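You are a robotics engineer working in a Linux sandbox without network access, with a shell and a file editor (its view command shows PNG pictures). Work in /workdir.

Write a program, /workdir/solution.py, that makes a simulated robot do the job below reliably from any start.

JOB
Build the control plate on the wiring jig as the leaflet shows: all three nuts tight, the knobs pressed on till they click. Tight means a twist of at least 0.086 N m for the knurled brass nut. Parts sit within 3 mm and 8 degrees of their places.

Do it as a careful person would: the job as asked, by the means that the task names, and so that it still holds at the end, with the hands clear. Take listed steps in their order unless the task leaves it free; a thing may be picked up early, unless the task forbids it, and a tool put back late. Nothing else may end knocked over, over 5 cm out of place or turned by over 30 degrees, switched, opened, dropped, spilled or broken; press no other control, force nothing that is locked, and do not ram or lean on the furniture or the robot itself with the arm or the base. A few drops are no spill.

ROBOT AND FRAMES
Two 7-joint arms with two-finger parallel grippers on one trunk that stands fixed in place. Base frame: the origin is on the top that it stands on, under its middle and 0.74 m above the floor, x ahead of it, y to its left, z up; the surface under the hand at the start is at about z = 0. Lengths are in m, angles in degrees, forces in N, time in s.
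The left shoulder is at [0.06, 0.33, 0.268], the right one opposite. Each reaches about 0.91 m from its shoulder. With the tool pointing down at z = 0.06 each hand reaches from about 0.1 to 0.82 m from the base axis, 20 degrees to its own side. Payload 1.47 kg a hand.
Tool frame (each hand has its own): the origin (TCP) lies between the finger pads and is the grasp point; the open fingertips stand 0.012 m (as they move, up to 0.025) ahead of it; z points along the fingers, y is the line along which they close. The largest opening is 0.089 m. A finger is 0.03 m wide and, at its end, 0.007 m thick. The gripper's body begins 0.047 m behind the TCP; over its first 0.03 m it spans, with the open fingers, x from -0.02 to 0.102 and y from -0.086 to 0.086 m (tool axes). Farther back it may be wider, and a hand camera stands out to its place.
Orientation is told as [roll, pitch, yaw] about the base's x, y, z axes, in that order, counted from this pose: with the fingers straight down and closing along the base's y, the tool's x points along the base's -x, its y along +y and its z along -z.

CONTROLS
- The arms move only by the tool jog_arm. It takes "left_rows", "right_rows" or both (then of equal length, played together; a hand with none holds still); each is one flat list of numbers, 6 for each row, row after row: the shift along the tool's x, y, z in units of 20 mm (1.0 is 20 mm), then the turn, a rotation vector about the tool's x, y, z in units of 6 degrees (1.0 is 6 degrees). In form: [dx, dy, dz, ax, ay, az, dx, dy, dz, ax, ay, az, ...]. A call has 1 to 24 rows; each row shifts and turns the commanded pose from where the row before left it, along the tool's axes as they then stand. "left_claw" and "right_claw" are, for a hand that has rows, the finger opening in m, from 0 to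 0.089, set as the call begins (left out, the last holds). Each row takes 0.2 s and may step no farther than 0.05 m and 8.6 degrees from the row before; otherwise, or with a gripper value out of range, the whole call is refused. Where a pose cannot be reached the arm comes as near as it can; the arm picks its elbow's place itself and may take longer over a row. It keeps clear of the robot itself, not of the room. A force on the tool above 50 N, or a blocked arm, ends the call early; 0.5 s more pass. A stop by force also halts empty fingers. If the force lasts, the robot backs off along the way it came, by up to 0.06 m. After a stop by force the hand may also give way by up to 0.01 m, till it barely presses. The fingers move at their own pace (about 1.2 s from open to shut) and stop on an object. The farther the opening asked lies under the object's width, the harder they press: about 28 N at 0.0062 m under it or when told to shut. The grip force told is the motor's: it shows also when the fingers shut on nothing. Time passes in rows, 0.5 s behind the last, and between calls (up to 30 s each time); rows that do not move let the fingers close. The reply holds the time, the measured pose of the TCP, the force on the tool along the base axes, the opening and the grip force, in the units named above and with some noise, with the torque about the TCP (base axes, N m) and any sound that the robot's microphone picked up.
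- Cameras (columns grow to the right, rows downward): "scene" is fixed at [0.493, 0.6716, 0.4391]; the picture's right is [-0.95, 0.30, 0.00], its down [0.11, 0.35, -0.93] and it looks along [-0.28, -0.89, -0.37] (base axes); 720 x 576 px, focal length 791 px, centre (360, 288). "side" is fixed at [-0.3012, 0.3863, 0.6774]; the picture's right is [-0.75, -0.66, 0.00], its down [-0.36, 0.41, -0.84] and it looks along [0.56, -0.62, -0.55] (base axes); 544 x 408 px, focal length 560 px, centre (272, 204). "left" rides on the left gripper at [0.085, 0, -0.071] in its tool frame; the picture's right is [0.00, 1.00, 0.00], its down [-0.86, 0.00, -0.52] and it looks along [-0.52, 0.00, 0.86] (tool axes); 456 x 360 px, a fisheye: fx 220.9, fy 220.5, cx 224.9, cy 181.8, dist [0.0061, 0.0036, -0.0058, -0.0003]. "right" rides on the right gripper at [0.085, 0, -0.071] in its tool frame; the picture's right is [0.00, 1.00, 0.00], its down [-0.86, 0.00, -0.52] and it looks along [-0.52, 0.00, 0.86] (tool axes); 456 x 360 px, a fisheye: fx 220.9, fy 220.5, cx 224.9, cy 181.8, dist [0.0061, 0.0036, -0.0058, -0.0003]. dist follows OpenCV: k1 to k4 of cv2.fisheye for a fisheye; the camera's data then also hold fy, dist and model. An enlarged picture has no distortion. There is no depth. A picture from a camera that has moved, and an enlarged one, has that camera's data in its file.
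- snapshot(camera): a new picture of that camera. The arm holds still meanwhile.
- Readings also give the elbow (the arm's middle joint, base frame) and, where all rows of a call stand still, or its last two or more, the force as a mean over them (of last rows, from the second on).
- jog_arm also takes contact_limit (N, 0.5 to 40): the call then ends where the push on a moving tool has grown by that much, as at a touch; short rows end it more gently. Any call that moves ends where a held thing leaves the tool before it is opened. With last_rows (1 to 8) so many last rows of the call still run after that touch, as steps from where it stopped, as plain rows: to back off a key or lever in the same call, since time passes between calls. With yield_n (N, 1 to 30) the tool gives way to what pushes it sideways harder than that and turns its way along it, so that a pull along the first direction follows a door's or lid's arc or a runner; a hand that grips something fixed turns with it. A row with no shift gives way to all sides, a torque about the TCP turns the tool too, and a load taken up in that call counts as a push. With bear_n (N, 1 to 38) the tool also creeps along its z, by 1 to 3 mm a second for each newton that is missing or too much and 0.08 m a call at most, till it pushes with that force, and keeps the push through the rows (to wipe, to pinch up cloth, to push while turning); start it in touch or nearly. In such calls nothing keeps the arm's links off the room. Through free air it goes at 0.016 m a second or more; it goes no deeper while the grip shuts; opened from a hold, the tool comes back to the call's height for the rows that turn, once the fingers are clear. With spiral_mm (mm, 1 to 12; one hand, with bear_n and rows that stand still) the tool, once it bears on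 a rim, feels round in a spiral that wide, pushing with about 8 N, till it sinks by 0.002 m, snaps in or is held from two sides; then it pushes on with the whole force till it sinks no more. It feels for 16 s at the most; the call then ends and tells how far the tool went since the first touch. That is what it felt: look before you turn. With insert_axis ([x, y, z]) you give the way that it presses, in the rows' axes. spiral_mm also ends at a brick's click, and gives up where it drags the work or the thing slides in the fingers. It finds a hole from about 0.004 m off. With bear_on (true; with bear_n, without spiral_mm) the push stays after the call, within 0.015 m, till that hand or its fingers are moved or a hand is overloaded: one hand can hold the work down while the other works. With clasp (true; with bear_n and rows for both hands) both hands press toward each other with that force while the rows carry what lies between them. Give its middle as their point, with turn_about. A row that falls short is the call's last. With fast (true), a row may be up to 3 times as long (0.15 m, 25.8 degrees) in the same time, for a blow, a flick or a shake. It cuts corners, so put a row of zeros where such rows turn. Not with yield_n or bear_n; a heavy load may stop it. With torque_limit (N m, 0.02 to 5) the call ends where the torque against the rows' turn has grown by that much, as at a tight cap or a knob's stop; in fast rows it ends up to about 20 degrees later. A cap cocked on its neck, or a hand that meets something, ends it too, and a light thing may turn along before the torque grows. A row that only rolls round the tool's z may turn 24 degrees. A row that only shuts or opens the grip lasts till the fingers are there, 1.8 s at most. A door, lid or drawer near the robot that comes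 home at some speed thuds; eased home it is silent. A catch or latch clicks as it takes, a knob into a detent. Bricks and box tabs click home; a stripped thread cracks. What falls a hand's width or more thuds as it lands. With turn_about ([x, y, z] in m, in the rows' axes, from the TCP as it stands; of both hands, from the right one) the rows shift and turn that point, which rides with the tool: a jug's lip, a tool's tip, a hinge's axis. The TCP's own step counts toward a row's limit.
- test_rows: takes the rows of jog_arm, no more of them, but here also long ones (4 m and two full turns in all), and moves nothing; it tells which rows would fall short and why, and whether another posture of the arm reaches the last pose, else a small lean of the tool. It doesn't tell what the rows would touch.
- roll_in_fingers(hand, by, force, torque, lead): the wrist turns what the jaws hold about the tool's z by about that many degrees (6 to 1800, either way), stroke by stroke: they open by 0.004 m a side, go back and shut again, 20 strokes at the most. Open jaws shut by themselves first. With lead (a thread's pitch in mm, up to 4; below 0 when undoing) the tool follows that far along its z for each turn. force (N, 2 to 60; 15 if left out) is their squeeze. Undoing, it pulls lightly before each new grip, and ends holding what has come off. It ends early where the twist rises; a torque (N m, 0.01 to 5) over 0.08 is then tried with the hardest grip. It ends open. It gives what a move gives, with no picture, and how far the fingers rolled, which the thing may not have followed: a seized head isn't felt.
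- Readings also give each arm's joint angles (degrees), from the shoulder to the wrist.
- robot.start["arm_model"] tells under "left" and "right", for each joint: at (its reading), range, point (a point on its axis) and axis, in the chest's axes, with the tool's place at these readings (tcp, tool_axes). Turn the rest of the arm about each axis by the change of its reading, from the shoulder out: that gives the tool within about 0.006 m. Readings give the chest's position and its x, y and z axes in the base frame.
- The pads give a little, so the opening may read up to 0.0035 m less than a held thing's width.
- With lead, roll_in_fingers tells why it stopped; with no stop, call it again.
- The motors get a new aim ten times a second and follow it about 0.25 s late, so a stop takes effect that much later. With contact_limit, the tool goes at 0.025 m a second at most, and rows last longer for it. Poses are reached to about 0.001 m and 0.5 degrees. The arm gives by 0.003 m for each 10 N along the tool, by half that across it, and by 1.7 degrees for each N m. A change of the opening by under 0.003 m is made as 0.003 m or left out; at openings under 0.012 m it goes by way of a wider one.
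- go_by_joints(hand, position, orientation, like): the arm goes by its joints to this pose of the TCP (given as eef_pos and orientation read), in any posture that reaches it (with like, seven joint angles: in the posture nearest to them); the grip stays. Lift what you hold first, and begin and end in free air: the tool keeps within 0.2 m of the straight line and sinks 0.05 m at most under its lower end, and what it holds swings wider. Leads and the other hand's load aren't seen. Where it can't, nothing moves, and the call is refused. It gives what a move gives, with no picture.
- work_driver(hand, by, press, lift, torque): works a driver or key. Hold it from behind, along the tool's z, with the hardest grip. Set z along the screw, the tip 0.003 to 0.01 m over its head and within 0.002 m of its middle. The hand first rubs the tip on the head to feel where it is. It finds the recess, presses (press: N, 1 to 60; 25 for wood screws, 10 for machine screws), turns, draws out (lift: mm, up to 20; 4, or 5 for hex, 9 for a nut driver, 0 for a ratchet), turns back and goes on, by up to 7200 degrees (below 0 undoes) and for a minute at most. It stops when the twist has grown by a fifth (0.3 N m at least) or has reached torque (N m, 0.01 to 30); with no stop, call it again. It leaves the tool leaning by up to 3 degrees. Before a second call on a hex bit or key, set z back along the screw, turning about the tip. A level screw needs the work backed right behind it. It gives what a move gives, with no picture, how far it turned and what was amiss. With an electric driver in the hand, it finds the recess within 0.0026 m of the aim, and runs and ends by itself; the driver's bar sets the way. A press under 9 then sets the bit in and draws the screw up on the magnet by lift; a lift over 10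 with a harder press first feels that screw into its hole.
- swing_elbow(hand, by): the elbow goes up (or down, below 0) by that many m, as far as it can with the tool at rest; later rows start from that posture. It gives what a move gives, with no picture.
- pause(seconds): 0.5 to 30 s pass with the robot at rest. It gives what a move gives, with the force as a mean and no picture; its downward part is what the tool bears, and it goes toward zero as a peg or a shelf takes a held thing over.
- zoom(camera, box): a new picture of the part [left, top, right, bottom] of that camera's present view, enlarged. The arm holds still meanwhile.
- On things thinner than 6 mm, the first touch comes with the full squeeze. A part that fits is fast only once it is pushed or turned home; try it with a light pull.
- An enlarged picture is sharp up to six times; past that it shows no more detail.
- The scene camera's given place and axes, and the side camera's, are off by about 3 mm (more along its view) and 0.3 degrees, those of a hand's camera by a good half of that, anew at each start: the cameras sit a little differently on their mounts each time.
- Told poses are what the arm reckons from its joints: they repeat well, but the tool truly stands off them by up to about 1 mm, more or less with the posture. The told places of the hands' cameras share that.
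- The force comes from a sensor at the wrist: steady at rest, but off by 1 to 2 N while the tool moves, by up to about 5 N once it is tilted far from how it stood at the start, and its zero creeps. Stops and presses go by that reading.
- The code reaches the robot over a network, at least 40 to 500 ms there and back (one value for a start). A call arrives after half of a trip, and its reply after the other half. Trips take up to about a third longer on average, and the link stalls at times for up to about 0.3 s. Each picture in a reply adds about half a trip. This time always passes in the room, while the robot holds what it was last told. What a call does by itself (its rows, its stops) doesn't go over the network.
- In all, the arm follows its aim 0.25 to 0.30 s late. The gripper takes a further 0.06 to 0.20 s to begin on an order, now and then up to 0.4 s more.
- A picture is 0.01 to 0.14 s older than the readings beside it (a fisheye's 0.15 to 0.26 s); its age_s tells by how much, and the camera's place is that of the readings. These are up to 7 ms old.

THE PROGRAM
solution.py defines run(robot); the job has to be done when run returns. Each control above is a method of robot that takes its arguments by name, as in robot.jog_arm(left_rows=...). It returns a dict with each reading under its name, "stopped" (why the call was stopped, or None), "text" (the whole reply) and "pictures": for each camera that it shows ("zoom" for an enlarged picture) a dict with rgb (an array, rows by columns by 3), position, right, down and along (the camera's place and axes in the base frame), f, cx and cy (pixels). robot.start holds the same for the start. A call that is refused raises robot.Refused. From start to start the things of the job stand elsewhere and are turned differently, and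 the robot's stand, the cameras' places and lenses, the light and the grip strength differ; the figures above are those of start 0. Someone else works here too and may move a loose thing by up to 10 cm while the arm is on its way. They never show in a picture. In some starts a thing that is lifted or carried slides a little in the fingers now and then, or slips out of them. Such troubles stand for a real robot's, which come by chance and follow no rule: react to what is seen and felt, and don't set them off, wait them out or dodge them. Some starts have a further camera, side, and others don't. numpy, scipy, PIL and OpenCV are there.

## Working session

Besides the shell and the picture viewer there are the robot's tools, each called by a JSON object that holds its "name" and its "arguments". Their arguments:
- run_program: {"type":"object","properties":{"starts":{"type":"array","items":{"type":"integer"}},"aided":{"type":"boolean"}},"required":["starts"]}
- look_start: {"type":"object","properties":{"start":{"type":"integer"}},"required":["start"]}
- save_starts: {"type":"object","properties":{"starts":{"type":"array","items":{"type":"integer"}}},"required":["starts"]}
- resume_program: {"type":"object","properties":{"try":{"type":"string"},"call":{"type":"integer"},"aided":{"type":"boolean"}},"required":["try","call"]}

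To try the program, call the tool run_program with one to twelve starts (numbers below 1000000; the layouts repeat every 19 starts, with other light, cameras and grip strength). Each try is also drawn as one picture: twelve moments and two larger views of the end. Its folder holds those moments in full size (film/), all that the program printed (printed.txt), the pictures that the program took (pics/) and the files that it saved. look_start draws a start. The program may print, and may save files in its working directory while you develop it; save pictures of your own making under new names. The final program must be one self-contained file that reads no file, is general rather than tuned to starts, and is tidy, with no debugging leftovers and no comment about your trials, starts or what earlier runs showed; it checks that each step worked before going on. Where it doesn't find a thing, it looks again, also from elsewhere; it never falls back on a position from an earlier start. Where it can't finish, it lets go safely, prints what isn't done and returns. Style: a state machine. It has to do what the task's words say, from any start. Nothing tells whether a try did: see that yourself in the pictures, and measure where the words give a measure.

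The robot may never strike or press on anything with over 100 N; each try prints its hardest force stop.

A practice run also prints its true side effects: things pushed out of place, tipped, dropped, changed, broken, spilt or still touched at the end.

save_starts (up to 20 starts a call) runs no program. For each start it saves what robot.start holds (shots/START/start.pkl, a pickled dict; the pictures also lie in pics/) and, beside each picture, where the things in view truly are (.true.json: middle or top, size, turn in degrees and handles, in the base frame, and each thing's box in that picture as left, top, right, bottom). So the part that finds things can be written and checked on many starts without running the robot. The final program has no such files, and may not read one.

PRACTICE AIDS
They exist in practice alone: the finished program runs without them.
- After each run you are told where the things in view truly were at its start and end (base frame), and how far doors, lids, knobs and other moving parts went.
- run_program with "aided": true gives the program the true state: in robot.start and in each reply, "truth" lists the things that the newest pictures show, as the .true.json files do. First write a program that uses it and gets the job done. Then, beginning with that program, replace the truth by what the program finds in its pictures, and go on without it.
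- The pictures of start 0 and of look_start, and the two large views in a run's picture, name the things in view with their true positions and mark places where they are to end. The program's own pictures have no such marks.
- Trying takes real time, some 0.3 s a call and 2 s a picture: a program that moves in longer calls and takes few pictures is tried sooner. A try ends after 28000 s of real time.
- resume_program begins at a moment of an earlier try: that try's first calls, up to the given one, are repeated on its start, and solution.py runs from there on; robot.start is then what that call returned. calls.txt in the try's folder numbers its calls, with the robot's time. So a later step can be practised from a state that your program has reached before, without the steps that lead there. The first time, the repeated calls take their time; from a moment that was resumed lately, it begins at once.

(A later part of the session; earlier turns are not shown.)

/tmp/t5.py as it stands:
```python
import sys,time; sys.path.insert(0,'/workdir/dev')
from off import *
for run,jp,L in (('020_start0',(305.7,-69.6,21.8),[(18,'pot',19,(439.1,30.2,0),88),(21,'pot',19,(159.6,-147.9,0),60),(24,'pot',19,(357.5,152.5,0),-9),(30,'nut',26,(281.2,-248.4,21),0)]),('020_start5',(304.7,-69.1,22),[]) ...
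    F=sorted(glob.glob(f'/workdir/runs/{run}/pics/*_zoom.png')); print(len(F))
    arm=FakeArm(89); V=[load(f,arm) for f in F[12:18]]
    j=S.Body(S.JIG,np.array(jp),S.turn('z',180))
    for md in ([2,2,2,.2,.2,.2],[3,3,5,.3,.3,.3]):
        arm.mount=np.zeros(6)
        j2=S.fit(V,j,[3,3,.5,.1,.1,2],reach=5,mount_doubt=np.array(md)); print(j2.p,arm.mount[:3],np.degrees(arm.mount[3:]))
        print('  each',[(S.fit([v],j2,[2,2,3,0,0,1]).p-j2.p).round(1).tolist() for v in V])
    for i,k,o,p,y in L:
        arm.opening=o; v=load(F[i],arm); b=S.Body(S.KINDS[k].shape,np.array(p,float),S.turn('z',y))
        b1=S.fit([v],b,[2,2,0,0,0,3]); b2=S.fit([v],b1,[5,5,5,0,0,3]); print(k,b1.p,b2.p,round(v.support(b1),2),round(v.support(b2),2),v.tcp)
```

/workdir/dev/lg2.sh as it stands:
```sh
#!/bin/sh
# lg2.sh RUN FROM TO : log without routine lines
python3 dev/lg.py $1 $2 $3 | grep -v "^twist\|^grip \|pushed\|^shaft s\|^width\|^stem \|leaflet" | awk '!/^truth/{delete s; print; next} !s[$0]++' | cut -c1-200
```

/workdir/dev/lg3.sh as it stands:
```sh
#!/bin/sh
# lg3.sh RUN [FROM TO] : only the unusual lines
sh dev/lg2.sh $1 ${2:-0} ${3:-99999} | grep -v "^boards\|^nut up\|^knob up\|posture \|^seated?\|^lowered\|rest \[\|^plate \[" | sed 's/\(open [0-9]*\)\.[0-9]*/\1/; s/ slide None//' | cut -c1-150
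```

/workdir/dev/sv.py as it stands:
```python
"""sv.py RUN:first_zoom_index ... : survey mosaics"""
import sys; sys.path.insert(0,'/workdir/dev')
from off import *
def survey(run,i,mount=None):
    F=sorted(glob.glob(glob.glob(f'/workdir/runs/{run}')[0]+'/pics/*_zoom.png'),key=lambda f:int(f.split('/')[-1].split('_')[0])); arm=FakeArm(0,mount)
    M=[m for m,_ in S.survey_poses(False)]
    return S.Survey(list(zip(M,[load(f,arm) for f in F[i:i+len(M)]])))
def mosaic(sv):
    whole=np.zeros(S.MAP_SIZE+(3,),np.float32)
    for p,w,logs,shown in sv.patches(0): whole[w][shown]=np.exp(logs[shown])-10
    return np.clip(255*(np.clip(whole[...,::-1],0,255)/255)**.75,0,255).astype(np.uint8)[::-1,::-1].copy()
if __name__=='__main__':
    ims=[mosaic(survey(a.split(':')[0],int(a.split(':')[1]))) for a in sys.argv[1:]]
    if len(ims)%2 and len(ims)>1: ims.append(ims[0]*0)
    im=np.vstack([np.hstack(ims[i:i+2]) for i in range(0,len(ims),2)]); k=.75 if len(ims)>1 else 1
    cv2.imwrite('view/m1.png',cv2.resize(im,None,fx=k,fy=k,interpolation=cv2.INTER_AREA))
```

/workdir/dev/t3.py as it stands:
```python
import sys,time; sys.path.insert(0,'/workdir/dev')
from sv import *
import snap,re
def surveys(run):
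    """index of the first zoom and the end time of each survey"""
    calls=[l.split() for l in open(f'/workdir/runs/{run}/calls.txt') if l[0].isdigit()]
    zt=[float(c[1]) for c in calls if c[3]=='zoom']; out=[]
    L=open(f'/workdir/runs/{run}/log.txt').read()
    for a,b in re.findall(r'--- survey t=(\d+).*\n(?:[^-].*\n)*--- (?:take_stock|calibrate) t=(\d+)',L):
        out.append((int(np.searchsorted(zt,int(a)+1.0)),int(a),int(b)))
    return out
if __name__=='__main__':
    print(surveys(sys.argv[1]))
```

```bash
cd /workdir && sed -n 1,260p src/70_job.py
```

```text
# ------------------------------------------------------------------ the job

TIGHT = 0.13                    # N m; the job asks for 0.086 at least
PATIENCE = 30                   # how many troubles are put up with; a blocked arm counts for several


class Job:
    """The state machine: each state is a method that returns the next one, or None at the end."""

    def __init__(self, robot):
        readings = dict(robot.start)
        self.robot = robot
        self.left, self.right = Arm(robot, "left", readings), Arm(robot, "right", readings)
        self.arm, self.bench = self.left, Bench()       # the other arm is parked
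        self.thing = self.grasp = self.held = self.slot = self.last_survey = None
        self.tight, self.clicked = set(), set()
        self.surveys = self.troubles = 0
        self.calibrated = self.straight = self.shaken = False

    def run(self, state):
        while state is not None:
            try:
                log(f"--- {state.__name__} t={self.left.readings['clock']:.0f} {self.arm.read('joint angles').round().astype(int)[[2, 4, 5]]}") #D
                if state.__name__ in ("choose", "recover"): snap.save(globals(), self, state.__name__) #D
                state = state()
            except (Trouble, self.robot.Refused) as trouble:
                print(f"Trouble in {state.__name__}: {trouble}")
                log(f"TROUBLE in {state.__name__}: {trouble}") #D
                self.troubles += 8 if "blocked" in str(trouble) else 1
                state = self.recover if self.troubles < PATIENCE else self.give_up if state != self.give_up else None
        print("Not done: " + "; ".join(self.missing()) if self.missing() else "The control plate is built.")

    def missing(self):
        fitted = self.bench.fitted
        counts = (("pots not in the jig", 3 - len(fitted["pot"])), ("plate not on the pots", 1 - len(fitted["plate"])),
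                  ("nuts not tight", 3 - len(self.tight)), ("knobs not clicked", 3 - len(self.clicked)))
        return [f"{count} {what}" for what, count in counts if count]

    # Helpers that the states share.

    def go(self, goal, opening=None, lowest=TRAVEL_HEIGHT):
        """Takes the working hand over everything to the goal."""
        way = find_way(self.arm, self.bench, goal, lowest=lowest)
        if way is None:
            raise Trouble(f"the {self.arm.name} hand has no way to {goal.p.round()}")
        if self.held is not None:
            way = hugging(self.arm, self.bench, way, self.held, 9)
            drop_test(self, way) #D
        self.arm.move(*way, opening=opening)

    def withdraw(self):
        """Takes the empty hand high over the table, from however tight a corner, and gives the arm its plain posture."""
        arm = self.arm
        hub = hub_pose(arm, 380, arm.winding(arm.pose))
        arm.strive(*find_way(arm, self.bench, hub) or [arm.pose.at_height(max(arm.p[2], 160)), hub])
        if arm.p[2] > 150:
            arm.take_plain_posture(hub_pose(arm, 380, 90))

    def change_arms(self):
        self.withdraw()
        park(self.arm)
        self.arm = self.right if self.arm is self.left else self.left
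        self.arm.move(beside(self.arm), opening=0)
        self.withdraw()

    def over_slot(self, height, yaw):
        self.go(Pose(at_height(self.bench.pocket(self.slot, 0), height), yaw), lowest=height)

    def look_again(self):
        if not self.bench.look_again(self.thing, self.arm):
            self.bench.sought.append(self.thing)
            raise Trouble(f"the {self.thing.kind} is not at {self.thing.middle.round()}")

    def check_hold(self):
        """Skewed jaws may turn a part square as they shut, so its width is known only within limits."""
        widths = (self.grasp.width, KINDS[self.thing.kind].width)
        if not (self.arm.squeezing and min(widths) - 4 < self.arm.opening < max(widths) + 3):
            raise Trouble(f"the fingers do not hold the {self.thing.kind}: they are {self.arm.opening:.1f} mm apart")

    def pick_up(self, height):
        """Shuts the fingers on the part, which draws it to their middle, and lifts it slowly."""
        arm, thing, grasp = self.arm, self.thing, self.grasp
        arm.grip(max(min(grasp.width, KINDS[thing.kind].width) - 10, 0))
        log(f"width {arm.opening:.1f}") #D
        self.check_hold()
        self.held = arm.in_hand(thing.body)
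        self.held.p[1] = (thing.body.p - grasp.pose.p) @ grasp.pose.R[:, 1]
        arm.move(arm.pose.shifted(height * UP), step=3)

    def let_go(self):
        """Opens the fingers a little and lifts them off the part."""
        self.held = None
        self.arm.grip(self.arm.opening + 9)
        self.arm.rise(20)

    def see_held(self, also):
        """Looks how the part sits in the fingers; the picture takes in these points as well.

        Returns the picture and the part, or None for a part that has slid too far to be fitted as it is.
        """
        arm, kind = self.arm, KINDS[self.thing.kind]
        picture = arm.look(np.r_[arm.in_room(self.held).point(corners(*kind.extent)), also])
        self.check_hold()
        expected = arm.in_room(self.held)
        body, score = find_in_hand(picture, expected, kind)
        log(f"held {arm.in_hand(body).p} moved {(body.p - expected.p) @ arm.R} lean {body.lean:.1f} yaw {body.yaw:.1f} s{score:.2f}") #D
        show(picture, "held", body) #D
        if score < 0.4:
            return picture, None
        self.held = arm.in_hand(body)
        leeway = 1 + 0.4 * min(self.thing.regrips, 3)
        slid = abs((body.p - expected.p) @ arm.R[:, 0]) > {PLATE: np.inf, POT: 3.0}.get(kind.shape, 1.8) * leeway
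        unsure = kind.shape is POT and score < 0.62 / leeway
        return picture, None if slid or unsure or body.lean > min(3.5 * leeway, 5 if kind.shape is PLATE else 8) else body

    def lower(self, pose, start, end, seat, force, spiral):
        """Lowers the held part along the pose's upright line, from one height of its bottom to another.

        Where it is held up above the height of its seat, it feels around for the hole.  Returns the height reached.
        """
        arm = self.arm
        arm.settle(pose.shifted((start - (pose.p + pose.R @ self.held.p)[2]) * UP))
        touched = arm.feel((end - start) * UP)
        log(f"  lowered to {arm.in_room(self.held).p[2]:.1f} touch {touched} off {(arm.p - pose.p)[:2]}") #D
        if touched and arm.in_room(self.held).p[2] > seat:
            arm.bear(force, spiral_mm=spiral)
            log(f"  spiral to {arm.in_room(self.held).p[2]:.1f} off {(arm.p - pose.p)[:2]} {arm.readings['stopped']}") #D
        return arm.in_room(self.held).p[2]

    def centre(self, kind, slot):
        """Shuts the fingers on a fitted pot or the plate right at its place, which slides it there."""
        arm, width = self.arm, KINDS[kind].width
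        tips = PLATE_DOWN + (1.5 if kind == "pot" else -1.5)
        pose = Pose(at_height(self.bench.jig.point([0.2, PITCH * slot, 0]), tips + tip_ahead(width)), self.bench.jig.yaw - 90)
        self.go(pose.at_height(TRAVEL_HEIGHT))
        arm.move(pose.shifted(26 * UP), opening=width + 16)
        arm.feel(-18 * UP)
        arm.settle(pose.shifted(8 * UP))
        if not arm.feel(-8 * UP):
            arm.grip(width - 3)
            arm.settle(pose)
            arm.grip(width + 9)
        arm.rise(25)

    def seated(self, kind, slot):
        """Looks from above whether a part of this kind sits at its place, and notes that down."""
        arm, bench = self.arm, self.bench
        yaw = bench.jig.yaw - 90 if kind == "plate" else arm.pose.yaw
        self.go(Pose(at_height(bench.pocket(slot, 0), TRAVEL_HEIGHT), yaw))
        if arm.opening < KINDS[kind].width + 7:
            arm.grip(KINDS[kind].width + 10)
        picture = arm.look(bench.place(kind, slot).point(1.15 * corners(*KINDS[kind].extent)))
        body = bench.find_seated(kind, slot, picture)
        if body is not None:
            bench.fitted[kind][slot] = body
        elif kind != "plate" or not bench.fitted["nut"]:
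            bench.fitted[kind].pop(slot, None)
        return body is not None

    def true_up(self, kind, slot):
        """Sees to it that a pot, or the plate with its pots, has not crept toward the pockets' slots."""
        bench = self.bench
        for attempt in range(4):
            if not self.seated(kind, slot):
                raise Trouble(f"the {kind} is not at its place")
            body, place = bench.fitted[kind][slot], bench.place(kind, slot)
            ends = (-PITCH, PITCH) if kind == "plate" else (0,)
            if attempt == 3 or max(apart(body.point([0, y, 0]), place.point([0, y, 0])) for y in ends) < 1.1 + 0.3 * attempt:
                return
            self.centre(kind, slot)

    # The states.

    def prepare(self):
        park(self.right)
        return self.survey

    def survey(self):
        """Photographs the table patch by patch; every other time, from other places."""
        if self.arm is not self.left:
            self.change_arms()
        if self.surveys == PATIENCE:
            return self.give_up
        if self.bench.jig is not None:
            self.withdraw()
        arm, tiles = self.arm, []
        self.surveys += 1
        for middle, pose in survey_poses(self.surveys % 2 == 0):
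            arm.move(pose, opening=0)
            tiles.append((middle, arm.look(middle + corners(TILE, TILE, 0, 20))))
        self.last_survey = Survey(tiles)
        return self.take_stock if self.calibrated else self.calibrate

    def calibrate(self):
        """Finds the jig and, by looking at it from all sides, how the left camera sits on its mount."""
        arm, pictures = self.arm, []
        jig, score = self.last_survey.flat_shape(JIG, JIG_TOP, range(160, 201, 2))
        if score < 0.55:
            raise Trouble("the jig is not in sight")
        self.bench.jig, self.bench.wall = jig, self.last_survey.wall()
        heading = bearing(jig.p - arm.shoulder)
        for winding, height in ((55, 200), (55, 85), (145, 85), (235, 85), (325, 85), (145, 200)):
            arm.move(Pose(at_height(jig.p, height), heading + winding), opening=89)
            pictures.append(arm.look(jig.point(corners(30, 70 if height < 100 else 105, 0, 0))))
        jig = fit_mount(pictures, jig)
        log(f"jig {jig.p} {jig.yaw:.1f} s{score:.2f}", [round(picture.support(jig), 2) for picture in pictures], arm.mount[:3], np.degrees(arm.mount[3:])) #D
        if np.median([picture.support(jig) for picture in pictures]) < 0.45:
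            arm.mount = np.zeros(6)
            raise Trouble("the pictures of the jig do not agree")
        self.bench.jig, self.calibrated = jig, True
        return self.take_stock

    def take_stock(self):
        self.bench.take_in(self.last_survey)
        self.shaken = False
        log_bench(self.bench) #D
        if self.surveys > 1: truth(self, self.bench.due() or "none") #D
        return self.choose

    def choose(self):
        """Takes up the next step in the leaflet's order."""
        bench = self.bench
        kind = bench.due()
        unfinished = [(self.tighten, slot) for slot in bench.fitted["nut"] if slot not in self.tight]
        unfinished += [(self.press, slot) for slot in bench.fitted["knob"] if slot not in self.clicked]
        if self.arm is not self.left:
            self.change_arms()
        if self.arm.contorted:
            self.withdraw()
        if unfinished:
            state, self.slot = unfinished[0]
            return state
        if kind in ("plate", "knob", None) and not self.straight and not bench.on_jig():
            return self.straighten
        if kind is None:
            return self.retire
        self.slot = next(slot for slot in SLOTS if slot not in bench.fitted[kind])
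        parts = bench.candidates(kind)
        if not parts:
            raise Trouble(f"no {kind} is in sight")
        self.thing = min(parts, key=lambda part: apart(part.middle, bench.jig.p) / 40
                         + grasp_cost(part, self.left, bench, bench.obstacles(part)))
        return self.approach

    def approach(self):
        """Brings a hand over the part, and looks again till the planned grasp holds good."""
        bench, thing = self.bench, self.thing
        for attempt in range(4):
            self.grasp, way = choose_grasp(thing, self.arm, bench)
            if way is None and not attempt:         # from close by, it may turn out to lie otherwise
                view = find_way(self.arm, bench, Pose(at_height(thing.middle, TRAVEL_HEIGHT), self.arm.pose.yaw))
                if view is not None:
                    self.arm.move(*view, opening=60)
                    self.look_again()
                    self.grasp, way = choose_grasp(thing, self.arm, bench)
            if way is None and self.arm is self.left and thing.kind != "plate":
                self.change_arms()
                self.grasp, way = choose_grasp(thing, self.arm, bench)
```

```bash
cd /workdir && sed -n 260,510p src/70_job.py
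```

```text
                self.grasp, way = choose_grasp(thing, self.arm, bench)
            if way is None:
                bench.spoilt.clear()
                raise Trouble(f"there is no way to take the {thing.kind} at {thing.middle.round()}")
            log(f"grasp {self.arm.name} {self.thing.kind} {self.grasp.pose.p} yaw {self.grasp.pose.yaw:.0f} tilt {self.grasp.pose.tilt} open {self.grasp.opening} cost {self.grasp.cost:.1f} slide {self.grasp.slide}") #D
            turned = Rotation.from_matrix(self.arm.R.T @ way[-1].R).magnitude()
            if attempt and np.linalg.norm(self.arm.p - way[-1].p) < 15 and turned < 0.3:
                break
            bench.spoilt.append(self.grasp.pose)        # unless the hand gets there
            self.arm.move(*way, opening=self.grasp.opening)
            bench.spoilt.pop()
            truth(self, self.thing.kind, self.thing.middle) #D
            self.look_again()
        return self.take if self.grasp.slide is None else self.drag

    def take(self):
        """Feels down to the grasp, shuts the fingers and lifts the part.

        The fingertips come to rest on a pot's face, and on the ground where they must get as low as they can.
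        """
        arm, thing, pose = self.arm, self.thing, self.grasp.pose
        straight = pose.tilt == 0 and thing.body.lean < 10
        lands = straight and thing.kind == "pot" or thing.kind == "plate" and thing.floor != REST_TOP
        lands |= thing.kind == "nut" and thing.posture != "lying" and pose.tilt != 0
        self.bench.spoilt.append(pose)
        arm.move(pose.shifted(HOVER * UP), opening=self.grasp.opening)
        arm.feel(-(HOVER - 6) * UP, step=4)
        if arm.p[2] < pose.p[2] + 8:
            arm.settle(pose.shifted(6 * UP), within=0.5)
            arm.feel(-(6 + 3 * lands) * UP)
        log(f"at grasp off {arm.p - pose.p}") #D
        if arm.p[2] > pose.p[2] + (2.2 if thing.body.lean < 10 else 4.0):
            raise Trouble(f"the fingers met something {arm.p[2] - pose.p[2]:.0f} mm above the grasp")
        self.shaken |= thing in self.bench.on_jig()        # it may have hidden something
        self.bench.loose.remove(thing)
        self.pick_up(12)
        ready = arm is self.left and straight and thing.kind == self.bench.due()
        ready &= self.straight or thing.kind != "plate"
        return getattr(self, f"fit_{thing.kind}") if ready else self.set_down

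    def drag(self):
        """Slides a part that the fingers cannot get around, by pressing on it with their tips."""
        arm, pose = self.arm, self.grasp.pose
        self.bench.spoilt.append(pose)
        arm.move(pose.shifted(HOVER * UP), opening=PIN_OPENING)
        if not arm.feel(-(HOVER + 4) * UP):
            raise Trouble(f"the fingertips missed the {self.thing.kind}")
        log(f"pinned off {arm.p - pose.p}") #D
        arm.jog(arm.shifts(-2 * UP, 1) + [STILL])
        log(f"pressing {arm.read('force')}") #D
        arm.feel(self.grasp.slide, limit=15, step=5)
        log(f"dragged {arm.p - pose.p} {arm.read('force')}") #D
        return self.recover

    def set_down(self):
        """Puts the held part on a free place, from where the left hand can take it well."""
        arm, thing = self.arm, self.thing
        way, floor = choose_place(thing, self.held, self.grasp.then_tilt, arm, self.left, self.bench)
        arm.move(*hugging(arm, self.bench, way, self.held, 16))
        touched = arm.feel(-(LANDING + 15) * UP, limit=2.5)
        thing.body, thing.floor = comes_to_rest(thing.kind, arm.in_room(self.held), floor), floor
        log(f"set down at {arm.in_room(self.held).p} lean {arm.in_room(self.held).lean:.0f} touch {touched}") #D
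        thing.regrips, thing.score, thing.eye = thing.regrips + 1, 0.5, None
        self.bench.loose.append(thing)
        self.let_go()
        self.thing = None
        return self.recover if self.shaken or thing.regrips > 5 else self.choose

    def fit_pot(self):
        arm, bench = self.arm, self.bench
        pocket = bench.pocket(self.slot, JIG_TOP)
        self.over_slot(94, arm.pose.yaw + bench.jig.yaw - arm.in_room(self.held).yaw)
        picture, pot = self.see_held(pocket + corners(24, 24, 0, 0))
        if pot is None:
            return self.set_down
        jig = fit([picture], bench.jig, [1, 1, 0, 0, 0, 0.2], others=[pot] + bench.built())
        pose = Pose.placing(self.held.p, pocket + jig.p - bench.jig.p, arm.pose.yaw + wrap(jig.yaw - pot.yaw))
        if self.lower(pose, JIG_TOP + 3, POCKET_FLOOR - 4, seat=POCKET_FLOOR + 2.5, force=8, spiral=3) > POCKET_FLOOR + 3:
            raise Trouble("the pot does not go into its pocket")
        self.let_go()
        self.true_up("pot", self.slot)
        return self.choose

    def fit_plate(self):
        arm, bench = self.arm, self.bench
        self.over_slot(84, bench.jig.yaw - 90)
        _, plate = self.see_held(bench.jig.point(corners(20, 60, 0, 0)))
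        if plate is None:
            return self.set_down
        stems = np.array([bench.fitted["pot"][slot].point([0, 0, BUSHING_TOP]) for slot in (-1, 0, 1)])
        yaw = arm.pose.yaw + wrap(bearing(stems[2] - stems[0]) - 90 - plate.yaw, 180)
        pose = Pose.placing(self.held.p, stems.mean(0), yaw)
        if (self.lower(pose, 52, 40, seat=43, force=4, spiral=3) > 43
                or self.lower(pose, 40, PLATE_DOWN - 4, seat=PLATE_DOWN + 2.5, force=4, spiral=2) > PLATE_DOWN + 3):
            raise Trouble("the plate does not go down over the pots")
        self.let_go()
        self.true_up("plate", 0)
        return self.choose

    def fit_nut(self):
        """Once the nut is over the shaft it may catch on the thread, so it is never lifted from there."""
        arm, bench = self.arm, self.bench
        self.over_slot(86, bench.jig.yaw - 90)
        picture, nut = self.see_held(bench.pocket(self.slot, 0) + corners(12, 12, 28, 48))
        if nut is None:
            return self.set_down
        stem = bench.find_stem(STEM, self.slot, picture, [nut])
        pose = Pose.placing(self.held.p, stem.p, arm.pose.yaw)
        arm.settle(pose.shifted((51 - stem.p[2]) * UP))
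        if arm.feel(-10 * UP):
            raise Trouble("the nut does not pass over the shaft")
        bench.fitted["nut"][self.slot] = Body(NUT, at_height(stem.p, NUT_LANDED))
        self.lower(pose, 41, NUT_LANDED - 4, seat=NUT_LANDED + 1.2, force=4, spiral=2)
        self.let_go()
        return self.choose

    def tighten(self):
        """Turns a nut down its thread, stroke by stroke, till the twist has risen twice over."""
        arm, bench, width, stops = self.arm, self.bench, KINDS["nut"].width, 0
        pose = Pose(bench.pocket(self.slot, NUT_DOWN + 2 + TIP), rolling_yaw(bench))
        self.over_slot(TRAVEL_HEIGHT, pose.yaw)
        if not self.seated("nut", self.slot):
            raise Trouble("the nut is not on its stem")
        arm.move(pose.shifted(18 * UP), opening=width + 11)
        if arm.feel(-15 * UP):
            raise Trouble("the fingers do not pass around the nut")
        arm.settle(pose)
        for _ in range(17):
            arm.grip(width - 10)
            log(f"   grip {arm.opening:.1f} F {arm.read('force')} T {1000 * arm.read('ft_torque')} off {arm.p - pose.p}") #D
            if abs(arm.opening - width) > 3:
                raise Trouble("the fingers do not hold the nut")
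            stroke, step = (48, 3) if stops else (STROKE, 24)
            stops = stops + 1 if arm.twist(stroke, step, torque_limit=TIGHT) else 0
            arm.grip(width + 11)
            if stops == 2:
                break
            arm.twist(arm.pose.yaw - pose.yaw, 24)
            if np.linalg.norm(arm.p - pose.p) > 1.2:
                arm.settle(pose)
        arm.rise(20)
        if not (self.seated("nut", self.slot) and bench.fitted["nut"][self.slot].p[2] < NUT_DOWN + 2.2):
            raise Trouble("the nut did not go down its thread")
        if stops < 2:
            return self.take_off
        self.tight.add(self.slot)
        self.straight = False
        return self.choose

    def take_off(self):
        """A nut that spins freely at the bottom of its stem is upside down: it has to come off and be turned over."""
        arm = self.arm
        self.thing = Thing("nut", upside_down(self.bench.fitted["nut"].pop(self.slot)), NUT_DOWN)
        self.grasp = Grasp(Pose(self.bench.pocket(self.slot, NUT_DOWN + 1.5 + TIP), arm.pose.yaw), KINDS["nut"].width, 0, 0)
        arm.settle(self.grasp.pose.shifted(12 * UP))
        arm.feel(-12 * UP)
        self.pick_up(30)
        return self.set_down

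    def straighten(self):
        """Sets the pots right before the plate goes on, and the plate before and after the knobs."""
        kind = "plate" if self.bench.fitted["plate"] else "pot"
        for slot in list(self.bench.fitted[kind]):
            self.true_up(kind, slot)
        self.straight = True
        return self.choose

    def fit_knob(self):
        arm, bench = self.arm, self.bench
        self.over_slot(96, bench.jig.yaw - 90)
        picture, knob = self.see_held(bench.pocket(self.slot, 0) + corners(12, 12, 28, 48))
        if knob is None:
            return self.set_down
        stem = bench.find_stem(STEM_WITH_NUT, self.slot, picture, [knob])
        arm.heard.clear()
        if self.lower(Pose.placing(self.held.p, stem.p, arm.pose.yaw), 51, KNOB_DOWN - 3, seat=42, force=5, spiral=2.5) > 43.5:
            raise Trouble("the knob does not go onto the shaft")
        self.let_go()
        if not self.seated("knob", self.slot):
            raise Trouble("the knob is not on the shaft")
        return self.choose

    def press(self):
        """Presses the knob with the shut fingertips, harder and harder, till it clicks."""
        arm, knob = self.arm, self.bench.fitted["knob"][self.slot]
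        pose = Pose(at_height(knob.p, KNOB_LANDED + KNOB_HEIGHT + tip_ahead(0)), self.bench.jig.yaw - 90)

        def snapped():
            return any("snap" in sound for sound in arm.heard)

        self.go(pose.shifted(20 * UP), opening=0)
        arm.settle(pose.shifted(6 * UP), within=0.6)
        if not arm.feel(-11 * UP):
            self.bench.fitted["knob"].pop(self.slot)
            raise Trouble("the fingertips missed the knob")
        was_down = arm.p[2] < pose.p[2] - 0.8 * (KNOB_LANDED - KNOB_DOWN)
        log(f"knob top {arm.p[2] - tip_ahead(0):.1f} {arm.heard}") #D
        arm.push([*range(8, 40, 4), 40, 40, 40], snapped)
        arm.rise(22)
        if not (self.seated("knob", self.slot) and (snapped() or was_down)):
            raise Trouble("the knob did not click")
        arm.heard.clear()
        self.clicked.add(self.slot)
        self.straight = len(self.clicked) < 3
        return self.choose

    def retire(self):
        self.go(hub_pose(self.arm, 250, 120))

    def recover(self):
        """Gets the hand free, sees whether the part has reached its place anyhow, and looks at the table anew."""
        arm = self.arm
        arm.resync()
        self.shaken, self.straight = True, False
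        if self.thing is not None and self.thing.kind == "nut" and self.slot in self.bench.fitted["nut"]:
            self.held = None
        if self.held is not None and arm.squeezing:
            arm.rise(max(0, 85 - arm.p[2]))
            return self.set_down
        self.held = None
        if arm.squeezing:
            arm.grip(arm.opening + 8)
        arm.rise(max(0, TRAVEL_HEIGHT - arm.p[2]))
        if self.calibrated:
            if arm is not self.left:
                self.change_arms()
            elif arm.contorted or find_way(arm, self.bench, Pose(self.bench.pocket(0, TRAVEL_HEIGHT), arm.pose.yaw)) is None:
                self.withdraw()
            for kind, slot in self.bench.doubtful():
                self.seated(kind, slot)
        return self.survey

    def give_up(self):
        """Lays down what the hand holds, right where it is, and lifts the hand clear."""
        arm = self.arm
        arm.resync()
        if arm.squeezing:
            if self.held is not None:
                arm.feel(-arm.p[2] * UP)
            arm.grip(arm.opening + 9)
        arm.rise(100)


def run(robot):
    job = Job(robot)
    job.run(job.prepare)
```

```bash
cd /workdir && cat dev/t11.py && cat dev/rm.py && cat dev/at.py && cat exp/drops.py && ls runs | tail -30
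```

```text
"""t11.py RUN:id:id.. : recognise on look pictures of small parts"""
import sys,time,os,re; sys.path.insert(0,'/workdir/dev')
from t3 import *
import idx
S.log=lambda *a:None
ims=[]
for run in sys.argv[1:]:
    run,*only=run.split(':'); V=idx.index(run)['views']; t=0; T={}; O={}; op=19
    for l in open(f'/workdir/runs/{run}/log.txt'):
        if l.startswith('--- approach'): t=float(l.split('t=')[1].split()[0])
        if l.startswith('grasp '): op=float(l.split('open ')[1].split()[0])
        m=re.search(r'\[v(\d+)\]',l)
        if m: T[int(m[1])]=t; O[int(m[1])]=op
    for n,(z,line) in V.items():
        if not line.startswith('look') or line.startswith('look plate') or only and str(n) not in only: continue
        job,_=snap.load(vars(S),None,snap.find(run,T[n])); b=job.bench; kind=line.split()[1]
        g=[np.fromstring(x,sep=' ') for x in re.findall(r'\[([^\]]*)\]',line)]; was=g[0]-g[1]
        th=min((x for x in b.loose if x.kind==kind),key=lambda x:S.apart(x.middle,was)); th.body=th.body.shifted(was-th.middle); pic=load(z,FakeArm(O[n],job.left.mount)); t0=time.time()
        seen=b.recognise(th,pic,12); old=float(line.split('lean ')[1].split()[0])
        if only or abs(old-seen.body.lean)>12 or np.linalg.norm(seen.middle-g[0])>1.5:
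            print(run,n,kind,seen.middle,'lean',round(seen.body.lean),'floor',seen.floor,round(seen.score,2),'| was',old,g[0],line.split()[-1]); sys.stdout.flush()
            im=draw(pic,seen.body); cv2.putText(im,f'{run} {n}',(4,18),0,.6,(0,0,255),2); ims.append(cv2.resize(im,(300,300)))
while len(ims)%4: ims.append(ims[0]*0)
if ims: cv2.imwrite('/workdir/view/m1.png',np.vstack([np.hstack(ims[i:i+4]) for i in range(0,len(ims),4)]))
"""rm.py RUN:TIME[:N[:P]] ... : one solution.py that goes on from several snapshots, till N more parts are fitted (P more troubles)"""
import sys,os; sys.path.insert(0,'/workdir/dev'); import snap
table={}
for a in sys.argv[1:]:
    run,t,*n=a.split(':'); f=snap.find(run,float(t)); t=float(f.split('state_')[1][:-4])
    calls=[l.split() for l in open(f'/workdir/runs/{run}/calls.txt') if l[0].isdigit()]
    c=min((c for c in calls if c[3] not in('zoom','test_rows')),key=lambda c:abs(float(c[1])-t))
    table[t]=(f,int(n[0]) if n else 1,int(n[1]) if len(n)>1 else 3); print(run,t,'call',c[0])
open('/workdir/exp/resume.py','w').write(f'''

TABLE_={table!r}
def run(robot):
    global PATIENCE
    f,n,p=TABLE_[min(TABLE_,key=lambda t:abs(t-robot.start["clock"]))]
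    job,state=snap.load(globals(),robot,f)
    job.troubles=0; job.surveys%=2; PATIENCE=p+1
    goal=len(job.bench.built())+n; choose=Job.choose
    def limited(self):
        return self.retire if len(self.bench.built())>=goal else choose(self)
    limited.__name__="choose"; Job.choose=limited
    job.run(job.survey if state=="choose" and "030_" in f else getattr(job,state))
''')
os.system('/workdir/build.sh exp/resume.py')
"""at.py RUN:TIME:x,y,z[:n] ... : crops around a point from the n surveys that end after this time"""
import sys; sys.path.insert(0,'/workdir/dev')
from t3 import *
def after(run,t): return [s for s in surveys(run) if s[2]>=t]
def job_at(run,t): return snap.load(vars(S),None,snap.find(run,t))[0]
def crop(pic,p,r=40,size=300,im=None):
    u=pic.project(p[None])[0]; k=size/(2*r*pic.pixels_per_mm(p))
    return cv2.warpAffine(pic.rgb[...,::-1] if im is None else im,np.array([[k,0,size/2-k*u[0]],[0,k,size/2-k*u[1]]]),(size,size),flags=cv2.INTER_CUBIC)
def grid(ims,c=4):
    while len(ims)%c: ims.append(ims[0]*0)
    cv2.imwrite('/workdir/view/m1.png',np.vstack([np.hstack(ims[i:i+c]) for i in range(0,len(ims),c)]))
if __name__=='__main__':
    ims=[]
    for a in sys.argv[1:]:
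        run,t,p,*n=a.split(':'); p=np.array(p.split(','),float)
        for i,t0,t1 in after(run,float(t))[:int(n[0]) if n else 2]:
            sv=survey(run,i,job_at(run,t1).left.mount); im=crop(sv.picture_of(p),p); cv2.putText(im,f'{run[4:]} {t1}',(4,16),0,.55,(0,0,255),2); ims.append(im)
    grid(ims)


DROPS.update(pot=0.5, plate=0.4, nut=0.5, knob=0.5)
054_start62
054_start63
054_start64
054_start65
054_start66
055_start60
056_start67
056_start68
056_start69
056_start70
056_start71
056_start72
056_start73
056_start74
056_start75
056_start76
056_start77
056_start79
057_start78
057_start80
057_start81
057_start82
057_start83
057_start84
057_start85
057_start87
057_start88
057_start90
057_start91
057_start92
```

```bash
cd /workdir && (timeout 560 python3 dev/t11.py 057_start87 057_start88 2>&1 | tail -40) 
```

```text
057_start87 12 pot [253.04 -70.6   27.17] lean 44 floor 13.0 0.7 | was 114.0 [254.1 -76.   28.3] s0.47
057_start87 45 pot [260.59 -94.47  29.  ] lean 0 floor 22.0 0.35 | was 135.0 [ 252.9 -105.7   42.4] s0.46
057_start87 59 pot [260.34 -95.64  29.  ] lean 0 floor 22.0 0.37 | was 97.0 [ 258.8 -100.1   33.2] s0.48
057_start87 66 pot [259.85 -94.77  29.  ] lean 0 floor 22.0 0.43 | was 114.0 [ 259.1 -101.2   34.8] s0.47
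057_start87 70 pot [ 258.26 -100.79   34.39] lean 88 floor 22.0 0.43 | was 139.0 [ 253.8 -104.6   42.1] s0.60
057_start87 71 pot [ 244.71 -115.49   34.87] lean 113 floor 22.0 0.47 | was 138.0 [258.7 -97.7  33.2] s0.58
```

```bash
cd /workdir && cat dev/t3.py dev/off.py | head -120; cat dev/t5.py
```

```text
import sys,time; sys.path.insert(0,'/workdir/dev')
from sv import *
import snap,re
def surveys(run):
    """index of the first zoom and the end time of each survey"""
    calls=[l.split() for l in open(f'/workdir/runs/{run}/calls.txt') if l[0].isdigit()]
    zt=[float(c[1]) for c in calls if c[3]=='zoom']; out=[]
    L=open(f'/workdir/runs/{run}/log.txt').read()
    for a,b in re.findall(r'--- survey t=(\d+).*\n(?:[^-].*\n)*--- (?:take_stock|calibrate) t=(\d+)',L):
        out.append((int(np.searchsorted(zt,int(a)+1.0)),int(a),int(b)))
    return out
if __name__=='__main__':
    print(surveys(sys.argv[1]))
"""Offline helpers (development only)."""
import sys,json,glob,cv2,numpy as np,types
sys.path.insert(0,'/workdir'); sys.path.insert(0,'/workdir/dev')
from mont import mont
S=types.ModuleType('S'); sys.modules['S']=S
exec(compile(''.join(open(f).read() for f in sorted(glob.glob('/workdir/src/*.py'))),'src','exec'),S.__dict__)
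np.set_printoptions(precision=2,suppress=True,linewidth=160)
class FakeArm:
    def __init__(s,opening=89,mount=None): s.opening=opening; s.mount=np.zeros(6) if mount is None else np.array(mount,float); s.name='left'; s.camera_place=np.array([85,0,-69.9]); s.camera_axes=np.array([[0.0, 1.0, 0.0], [-0.8553, 0.0, -0.5183], [-0.5183, 0.0, 0.8553]])
def load(f,arm):
    d=json.load(open(f.replace('.png','.json'))); d['rgb']=cv2.imread(f)[...,::-1].copy(); return S.Picture(d,arm)
def draw(pic,*bodies,others=()):
    im=pic.rgb[...,::-1].copy()
    for b in bodies:
        P,u,n=pic.outline(b,others)
        for a in u: cv2.circle(im,(int(a[0]*16),int(a[1]*16)),14,(0,255,0),-1,cv2.LINE_AA,4)
    return im
"""t5.py RUN... : take_in on the first survey of each run, against the true start"""
import sys,time,os; sys.path.insert(0,'/workdir/dev')
from t3 import *
S.log=lambda *a:None
def truth(n):
    T={}
    for f in glob.glob(f'/workdir/shots/{n%19}/pics/*.true.json'):
        for t in json.load(open(f))['things']: T[(t['name'],tuple(t['centre']))]=t
    return list(T.values())
for run in sys.argv[1:]:
    n=int(run.split('start')[1]); snaps=sorted(glob.glob(f'/workdir/runs/{run}/state_*.pkl'))
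    if snaps:
        job,_=snap.load(vars(S),None,snaps[0]); mount,jig=job.left.mount,job.bench.jig
    else: mount=jig=None
    sv=survey(run,0,mount); b=S.Bench(); t0=time.time()
    b.jig=jig or sv.flat_shape(S.JIG,22,range(160,201,2))[0]
    b.take_in(sv); dt=time.time()-t0; T=truth(n); out=[]
    for kind in S.KINDS:
        tr=[t for t in T if kind in t['name'].split()[-1]]
        best=b.best_seen(kind)
        for t in tr:
            c=1000*np.array(t['centre']); d=[S.apart(c,x.middle) for x in best]
            if not d or min(d)>(8 if kind=='pot' else 4): out.append(f"MISS {kind} {c} tilt {t['tilt']} nearest {min(d,default=-1):.1f}")
            else:
                x=best[int(np.argmin(d))]
                if abs(x.body.lean-t['tilt'])>12 or abs(x.body.hull[:,2].min()-max(0,1000*t['foot_top_z'][0]))>2.5 or x.score<.55: out.append(f"{kind} {c} tilt {t['tilt']} foot {t['foot_top_z'][0]}: lean {x.body.lean:.0f} floor {x.floor:.0f} s{x.score:.2f}")
        extra=[x for x in b.loose if x.kind==kind and x not in best]
        if extra: out.append(f"extra {kind} "+str([(x.middle.round().tolist(),round(x.score,2)) for x in extra]))
    pl=b.best_seen('plate')[0]
    print(run,f'{dt:.0f}s rest off {S.apart(b.rest.p,pl.middle):.1f} {S.wrap(b.rest.yaw-pl.body.yaw,180):.1f} first:',[x.kind for x in b.candidates('pot')]); [print('   ',o) for o in out]; sys.stdout.flush()
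```

View /workdir/view/m1.png

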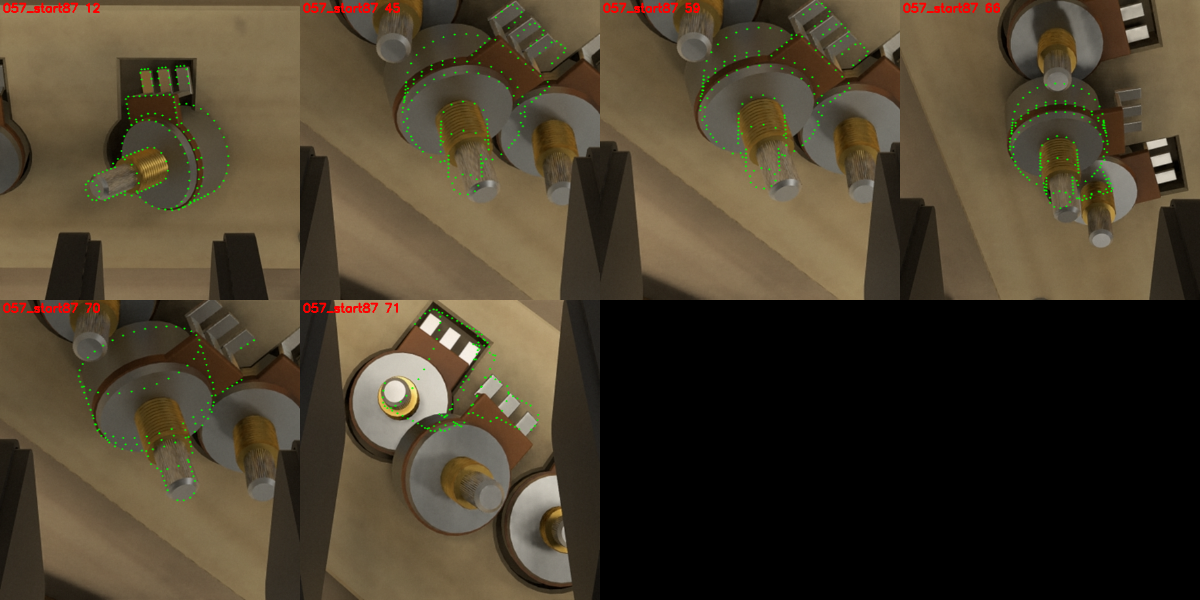

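```bash
cd /workdir && sh dev/lg3.sh 057_start87 | head -120
```

```text
<prepare 0> <survey 8> <calibrate 49> jig [254.9 -119.5 22.] 179.9 s0.94 [0.88, 0.93, 0.85, 0.9, 0.9, 0.77] [-0.1 0.8 0.6] [0.1 0.1 0.1]
plate upright 0 [355. -62.5 15.2] yaw 13 floor 14 s0.91
knob lying 91 [372.1 82.9 9.1] yaw 73 floor 0 s0.72
pot upright 0 [299.3 180. 7.] yaw -18 floor 0 s0.75
pot lying 134 [252.2 5. 20.5] yaw 18 floor 0 s0.69
pot upright 0 [139.6 -79.3 7.] yaw 91 floor 0 s0.74
<approach 82> grasp left pot [139.6 -79.3 38.9] yaw 0 tilt 0 open 19 cost 0.9
look pot lean 0 to 0 [139.7 -79.7 7.] moved [0.1 -0.4 0.] yaw 91 floor 0 s0.79 [v001]
grasp left pot [139.7 -79.7 38.9] yaw 0 tilt 0 open 19 cost 0.7
<take 115> at grasp off [-0.2 -0.1 0.4]
<fit_pot 127> held [-0.6 0. 39.3] moved [-0.5 0. 0.] lean 0.2 yaw 179.7 s0.87 [v002]
spiral to 12.8 off [-0.4 1.1] stopped in row 3 (left hand): it sank and bears again, or is held from two sides; the commanded pose is now the measured
<approach 146> grasp left pot [299.3 180. 38.9] yaw 165 tilt 0 open 19 cost 0.1
look pot lean 0 to 0 [299. 180.1 7.] moved [-0.3 0.1 0.] yaw -20 floor 0 s0.79 [v004]
grasp left pot [299. 180.1 38.9] yaw 165 tilt 0 open 19 cost 0.0
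<take 152> at grasp off [0.6 -0.7 0.4]
<fit_pot 168> DROP ('pot', -1) at [297.2 169.3 52.] row 2/25
TROUBLE in fit_pot: test drop
<recover 174> seated? pot -1 off [1.1 -0.9 0.] lean 1.1 yaw 1.6 s0.26 [v005]
plate upright 0 [355.2 -62.6 15.2] yaw 13 floor 14 s0.91
knob lying 91 [372.1 83.1 9.1] yaw 73 floor 0 s0.76
pot upright 0 [282.7 166.6 7.] yaw -29 floor 0 s0.76
pot upright 0 [250.1 6.6 7.] yaw 13 floor 0 s0.72
<approach 242> grasp left pot [250.1 6.6 38.9] yaw 195 tilt 0 open 19 cost 0.5
look pot lean 0 to 0 [249.4 6.1 7.] moved [-0.7 -0.5 0.] yaw 13 floor 0 s0.80 [v008]
grasp left pot [249.4 6.1 38.9] yaw 195 tilt 0 open 19 cost 0.0
<take 272> at grasp off [0.1 -0.5 0.5]
<fit_pot 284> move stopped in row 8 (left hand): the held thing left the tool; the commanded pose is now the measured one [254.1 -74.2 94.] [254.1 -74
TROUBLE in fit_pot: the left arm was stopped: stopped in row 8 (left hand): the held thing left the tool; the commanded pose is now the measured one
<recover 293> seated? pot -1 off [-0.2 -1.4 0.] lean 0.9 yaw -0.2 s0.24 [v009]
plate upright 0 [354.9 -62.4 15.2] yaw 13 floor 14 s0.92
knob lying 91 [372.1 83.1 9.1] yaw 72 floor 0 s0.72
pot upright 0 [283.6 167.8 7.] yaw -33 floor 0 s0.67
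pot upright 0 [253.4 -75.7 29.] yaw 167 floor 22 s0.33
<approach 356> grasp left pot [253.4 -75.7 60.9] yaw 0 tilt 0 open 19 cost 0.3
look pot lean 114 to 26 [254.1 -76. 28.3] moved [0.7 -0.3 -0.7] yaw -117 floor 16 s0.47 [v012]
TROUBLE in approach: the pot is not at [253. -76. 29.]
<recover 382> seated? pot -1 off [-0.2 -1.5 -0.] lean 0.8 yaw -0.3 s0.23 [v013]
plate upright 0 [355. -62.5 15.2] yaw 13 floor 14 s0.92
knob lying 88 [371.9 83.4 9.6] yaw 164 floor 0 s0.71
pot upright 0 [283. 166.5 7.] yaw -29 floor 0 s0.76
<approach 456> grasp left pot [283. 166.5 38.9] yaw 150 tilt 0 open 19 cost 0.3
look pot lean 0 to 0 [281.7 166.8 7.] moved [-1.2 0.3 -0.] yaw -30 floor 0 s0.80 [v016]
grasp left pot [281.7 166.8 38.9] yaw 150 tilt 0 open 19 cost 0.0
<take 483> at grasp off [-0.1 -0.2 0.4]
<fit_pot 500> move None [263.3 -63.8 71.5] [255. -74.5 70.] 0
TROUBLE in fit_pot: the left arm was stopped: it fell short
<recover 507> <set_down 508> set down at [280.7 79.6 2.4] lean 0 touch True
<recover 521> seated? pot -1 off [-5.1 0.3 0.] lean 1.4 yaw 0.1 s0.18 [v017]
plate upright 0 [355. -62.6 15.2] yaw 13 floor 14 s0.91
knob lying 91 [372.1 82.9 9.1] yaw 72 floor 0 s0.75
pot upright 0 [280.9 79.8 7.] yaw -75 floor 0 s0.73
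<approach 586> grasp left pot [280.9 79.8 38.9] yaw 105 tilt 0 open 19 cost 0.2
look pot lean 0 to 0 [281.2 80. 7.] moved [0.2 0.2 -0.] yaw -76 floor 0 s0.83 [v020]
grasp left pot [281.2 80. 38.9] yaw 105 tilt 0 open 19 cost 0.0
<take 610> at grasp off [0. 0.1 0.5]
<fit_pot 623> held [0.1 0.2 39.4] moved [-0.1 0.2 -0.] lean 3.1 yaw 176.3 s0.81 [v021]
move stopped in row 2 (left hand): the force on the tool passed its limit at 63 N (the readings are from after the stop); the commanded pose is now th
TROUBLE in fit_pot: the left arm was stopped: stopped in row 2 (left hand): the force on the tool passed its limit at 63 N (the readings are from afte
<recover 632> <set_down 633> set down at [280.2 79.6 -0.5] lean 3 touch True
<recover 644> seated? pot -1 off [-4.3 0.1 0.] lean 0.8 yaw 1.3 s0.28 [v022]
plate upright 0 [355.1 -62.5 15.2] yaw 13 floor 14 s0.91
knob lying 88 [372.2 83.3 9.6] yaw 164 floor 0 s0.73
pot upright 0 [281.8 79.6 7.] yaw -63 floor 0 s0.73
<approach 710> grasp left pot [281.8 79.6 38.9] yaw 135 tilt 0 open 19 cost 0.4
look pot lean 0 to 0 [281.2 79.7 7.] moved [-0.5 0.1 -0.] yaw -63 floor 0 s0.85 [v025]
grasp left pot [281.2 79.7 38.9] yaw 135 tilt 0 open 19 cost 0.1
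<take 736> at grasp off [-0.1 -0. 0.5]
<fit_pot 748> held [-0. 0.2 39.4] moved [-0.1 0.2 -0.] lean 1.4 yaw -179.9 s0.65 [v026]
move stopped in row 2 (left hand): the force on the tool passed its limit at 50 N (the readings are from after the stop); the commanded pose is now th
TROUBLE in fit_pot: the left arm was stopped: stopped in row 2 (left hand): the force on the tool passed its limit at 50 N (the readings are from afte
<recover 758> <set_down 759> set down at [280.3 79.9 -0.3] lean 2 touch True
<recover 770> seated? pot -1 off [-4.2 3.1 0.] lean 1.4 yaw -2.0 s0.19 [v027]
plate upright 0 [355.1 -62.4 15.2] yaw 13 floor 14 s0.91
knob lying 91 [372.2 83.1 9.1] yaw 72 floor 0 s0.73
pot upright 0 [281. 80.3 7.] yaw -77 floor 0 s0.72
<approach 836> grasp left pot [281. 80.3 38.9] yaw 75 tilt 0 open 19 cost 0.4
look pot lean 0 to 0 [281.3 80.2 7.] moved [0.3 -0.1 -0.] yaw -77 floor 0 s0.82 [v030]
grasp left pot [281.3 80.2 38.9] yaw 75 tilt 0 open 19 cost 0.2
<take 859> at grasp off [0.1 -0.5 0.2]
<fit_pot 874> held [-5.8 0. 37.5] moved [-5.3 0. -1.6] lean 22.6 yaw 172.5 s0.62 [v031]
<set_down 880> set down at [278.2 82.5 2.6] lean 23 touch True
<approach 895> grasp left pot [279.6 80.2 38.9] yaw 165 tilt 0 open 19 cost 0.3
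look pot lean 0 to 0 [281.3 77.4 7.] moved [1.8 -2.8 -0.] yaw -36 floor 0 s0.77 [v032]
grasp left pot [281.3 77.4 38.9] yaw 165 tilt 0 open 19 cost 0.2
<take 900> at grasp off [0.3 0.2 0.4]
<fit_pot 917> held [-0.6 0.3 39.2] moved [-0.6 0.3 -0.] lean 2.0 yaw -179.8 s0.78 [v033]
move None [259.1 -79.2 78.7] [254.8 -75.2 64.2] 0
TROUBLE in fit_pot: the left arm was stopped: it fell short
<recover 927> <set_down 928> set down at [279.5 79.5 0.] lean 3 touch True
<recover 941> seated? pot -1 off [0.1 0.7 -0.1] lean 0.1 yaw -0.6 s0.84 [v034]
plate upright 0 [354.9 -62.6 15.2] yaw 13 floor 14 s0.92
knob lying 87 [372.4 84.8 9.8] yaw 162 floor 0 s0.71
pot upright 0 [280.8 79.9 7.] yaw -78 floor 0 s0.73
<approach 1008> grasp left pot [280.8 79.9 38.9] yaw 195 tilt 0 open 19 cost 1.2
look pot lean 0 to 0 [280. 79.3 7.] moved [-0.8 -0.6 0.] yaw -77 floor 0 s0.78 [v037]
grasp left pot [280. 79.3 38.9] yaw 195 tilt 0 open 19 cost 0.8
<take 1031> at grasp off [0.8 -0.7 0.3]
<fit_pot 1043> DROP ('pot', 1) at [260.8 -107.1 94.] row 14/19
TROUBLE in fit_pot: test drop
<recover 1051> seated? pot 1 off [0.7 -1.8 0.] lean 0.6 yaw 1.2 s0.24 [v038]
plate upright 0 [354.9 -62.4 15.2] yaw 13 floor 14 s0.92
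knob lying 91 [372.2 83. 9.1] yaw 73 floor 0 s0.74
pot lying 134 [261.1 -95.4 42.5] yaw 51 floor 22 s0.59
<approach 1115> grasp left pot [256.8 -104.4 59.8] yaw 64 tilt 0 open 34 cost 11.9
look pot lean 133 to 126 [259.7 -96.6 42.6] moved [-1.4 -1.2 0.1] yaw 166 floor 22 s0.52 [v041]
TROUBLE in approach: the pot is not at [261. -95. 43.]
<recover 1138> seated? pot 1 off [-0.4 -1.3 0.] lean 0.4 yaw 1.8 s0.28 [v042]
plate upright 0 [355.1 -62.7 15.2] yaw 13 floor 14 s0.91
knob lying 87 [372.5 84.3 9.8] yaw 161 floor 0 s0.71
pot lying 133 [261.1 -97.4 42.6] yaw 46 floor 22 s0.41
<approach 1203> grasp left pot [254.1 -104.5 59.9] yaw 45 tilt 0 open 34 cost 14.8
look pot lean 135 to 45 [252.9 -105.7 42.4] moved [-8.2 -8.3 -0.2] yaw -156 floor 22 s0.46 [v045]
TROUBLE in approach: the pot is not at [261. -97. 43.]
<recover 1226> seated? pot 1 off [-0.9 -1.3 0.] lean 0.2 yaw 2.0 s0.28 [v046]
plate upright 0 [354.9 -62.4 15.2] yaw 13 floor 14 s0.92
knob lying 89 [333.4 -422.6 9.5] yaw -162 floor 0 s0.74
knob lying 91 [372.2 83. 9.1] yaw 72 floor 0 s0.72
TROUBLE in choose: no pot is in sight
<recover 1291> seated? pot 1 off [-1.5 -0. 0.] lean 0.7 yaw 0.1 s0.25 [v049]
```

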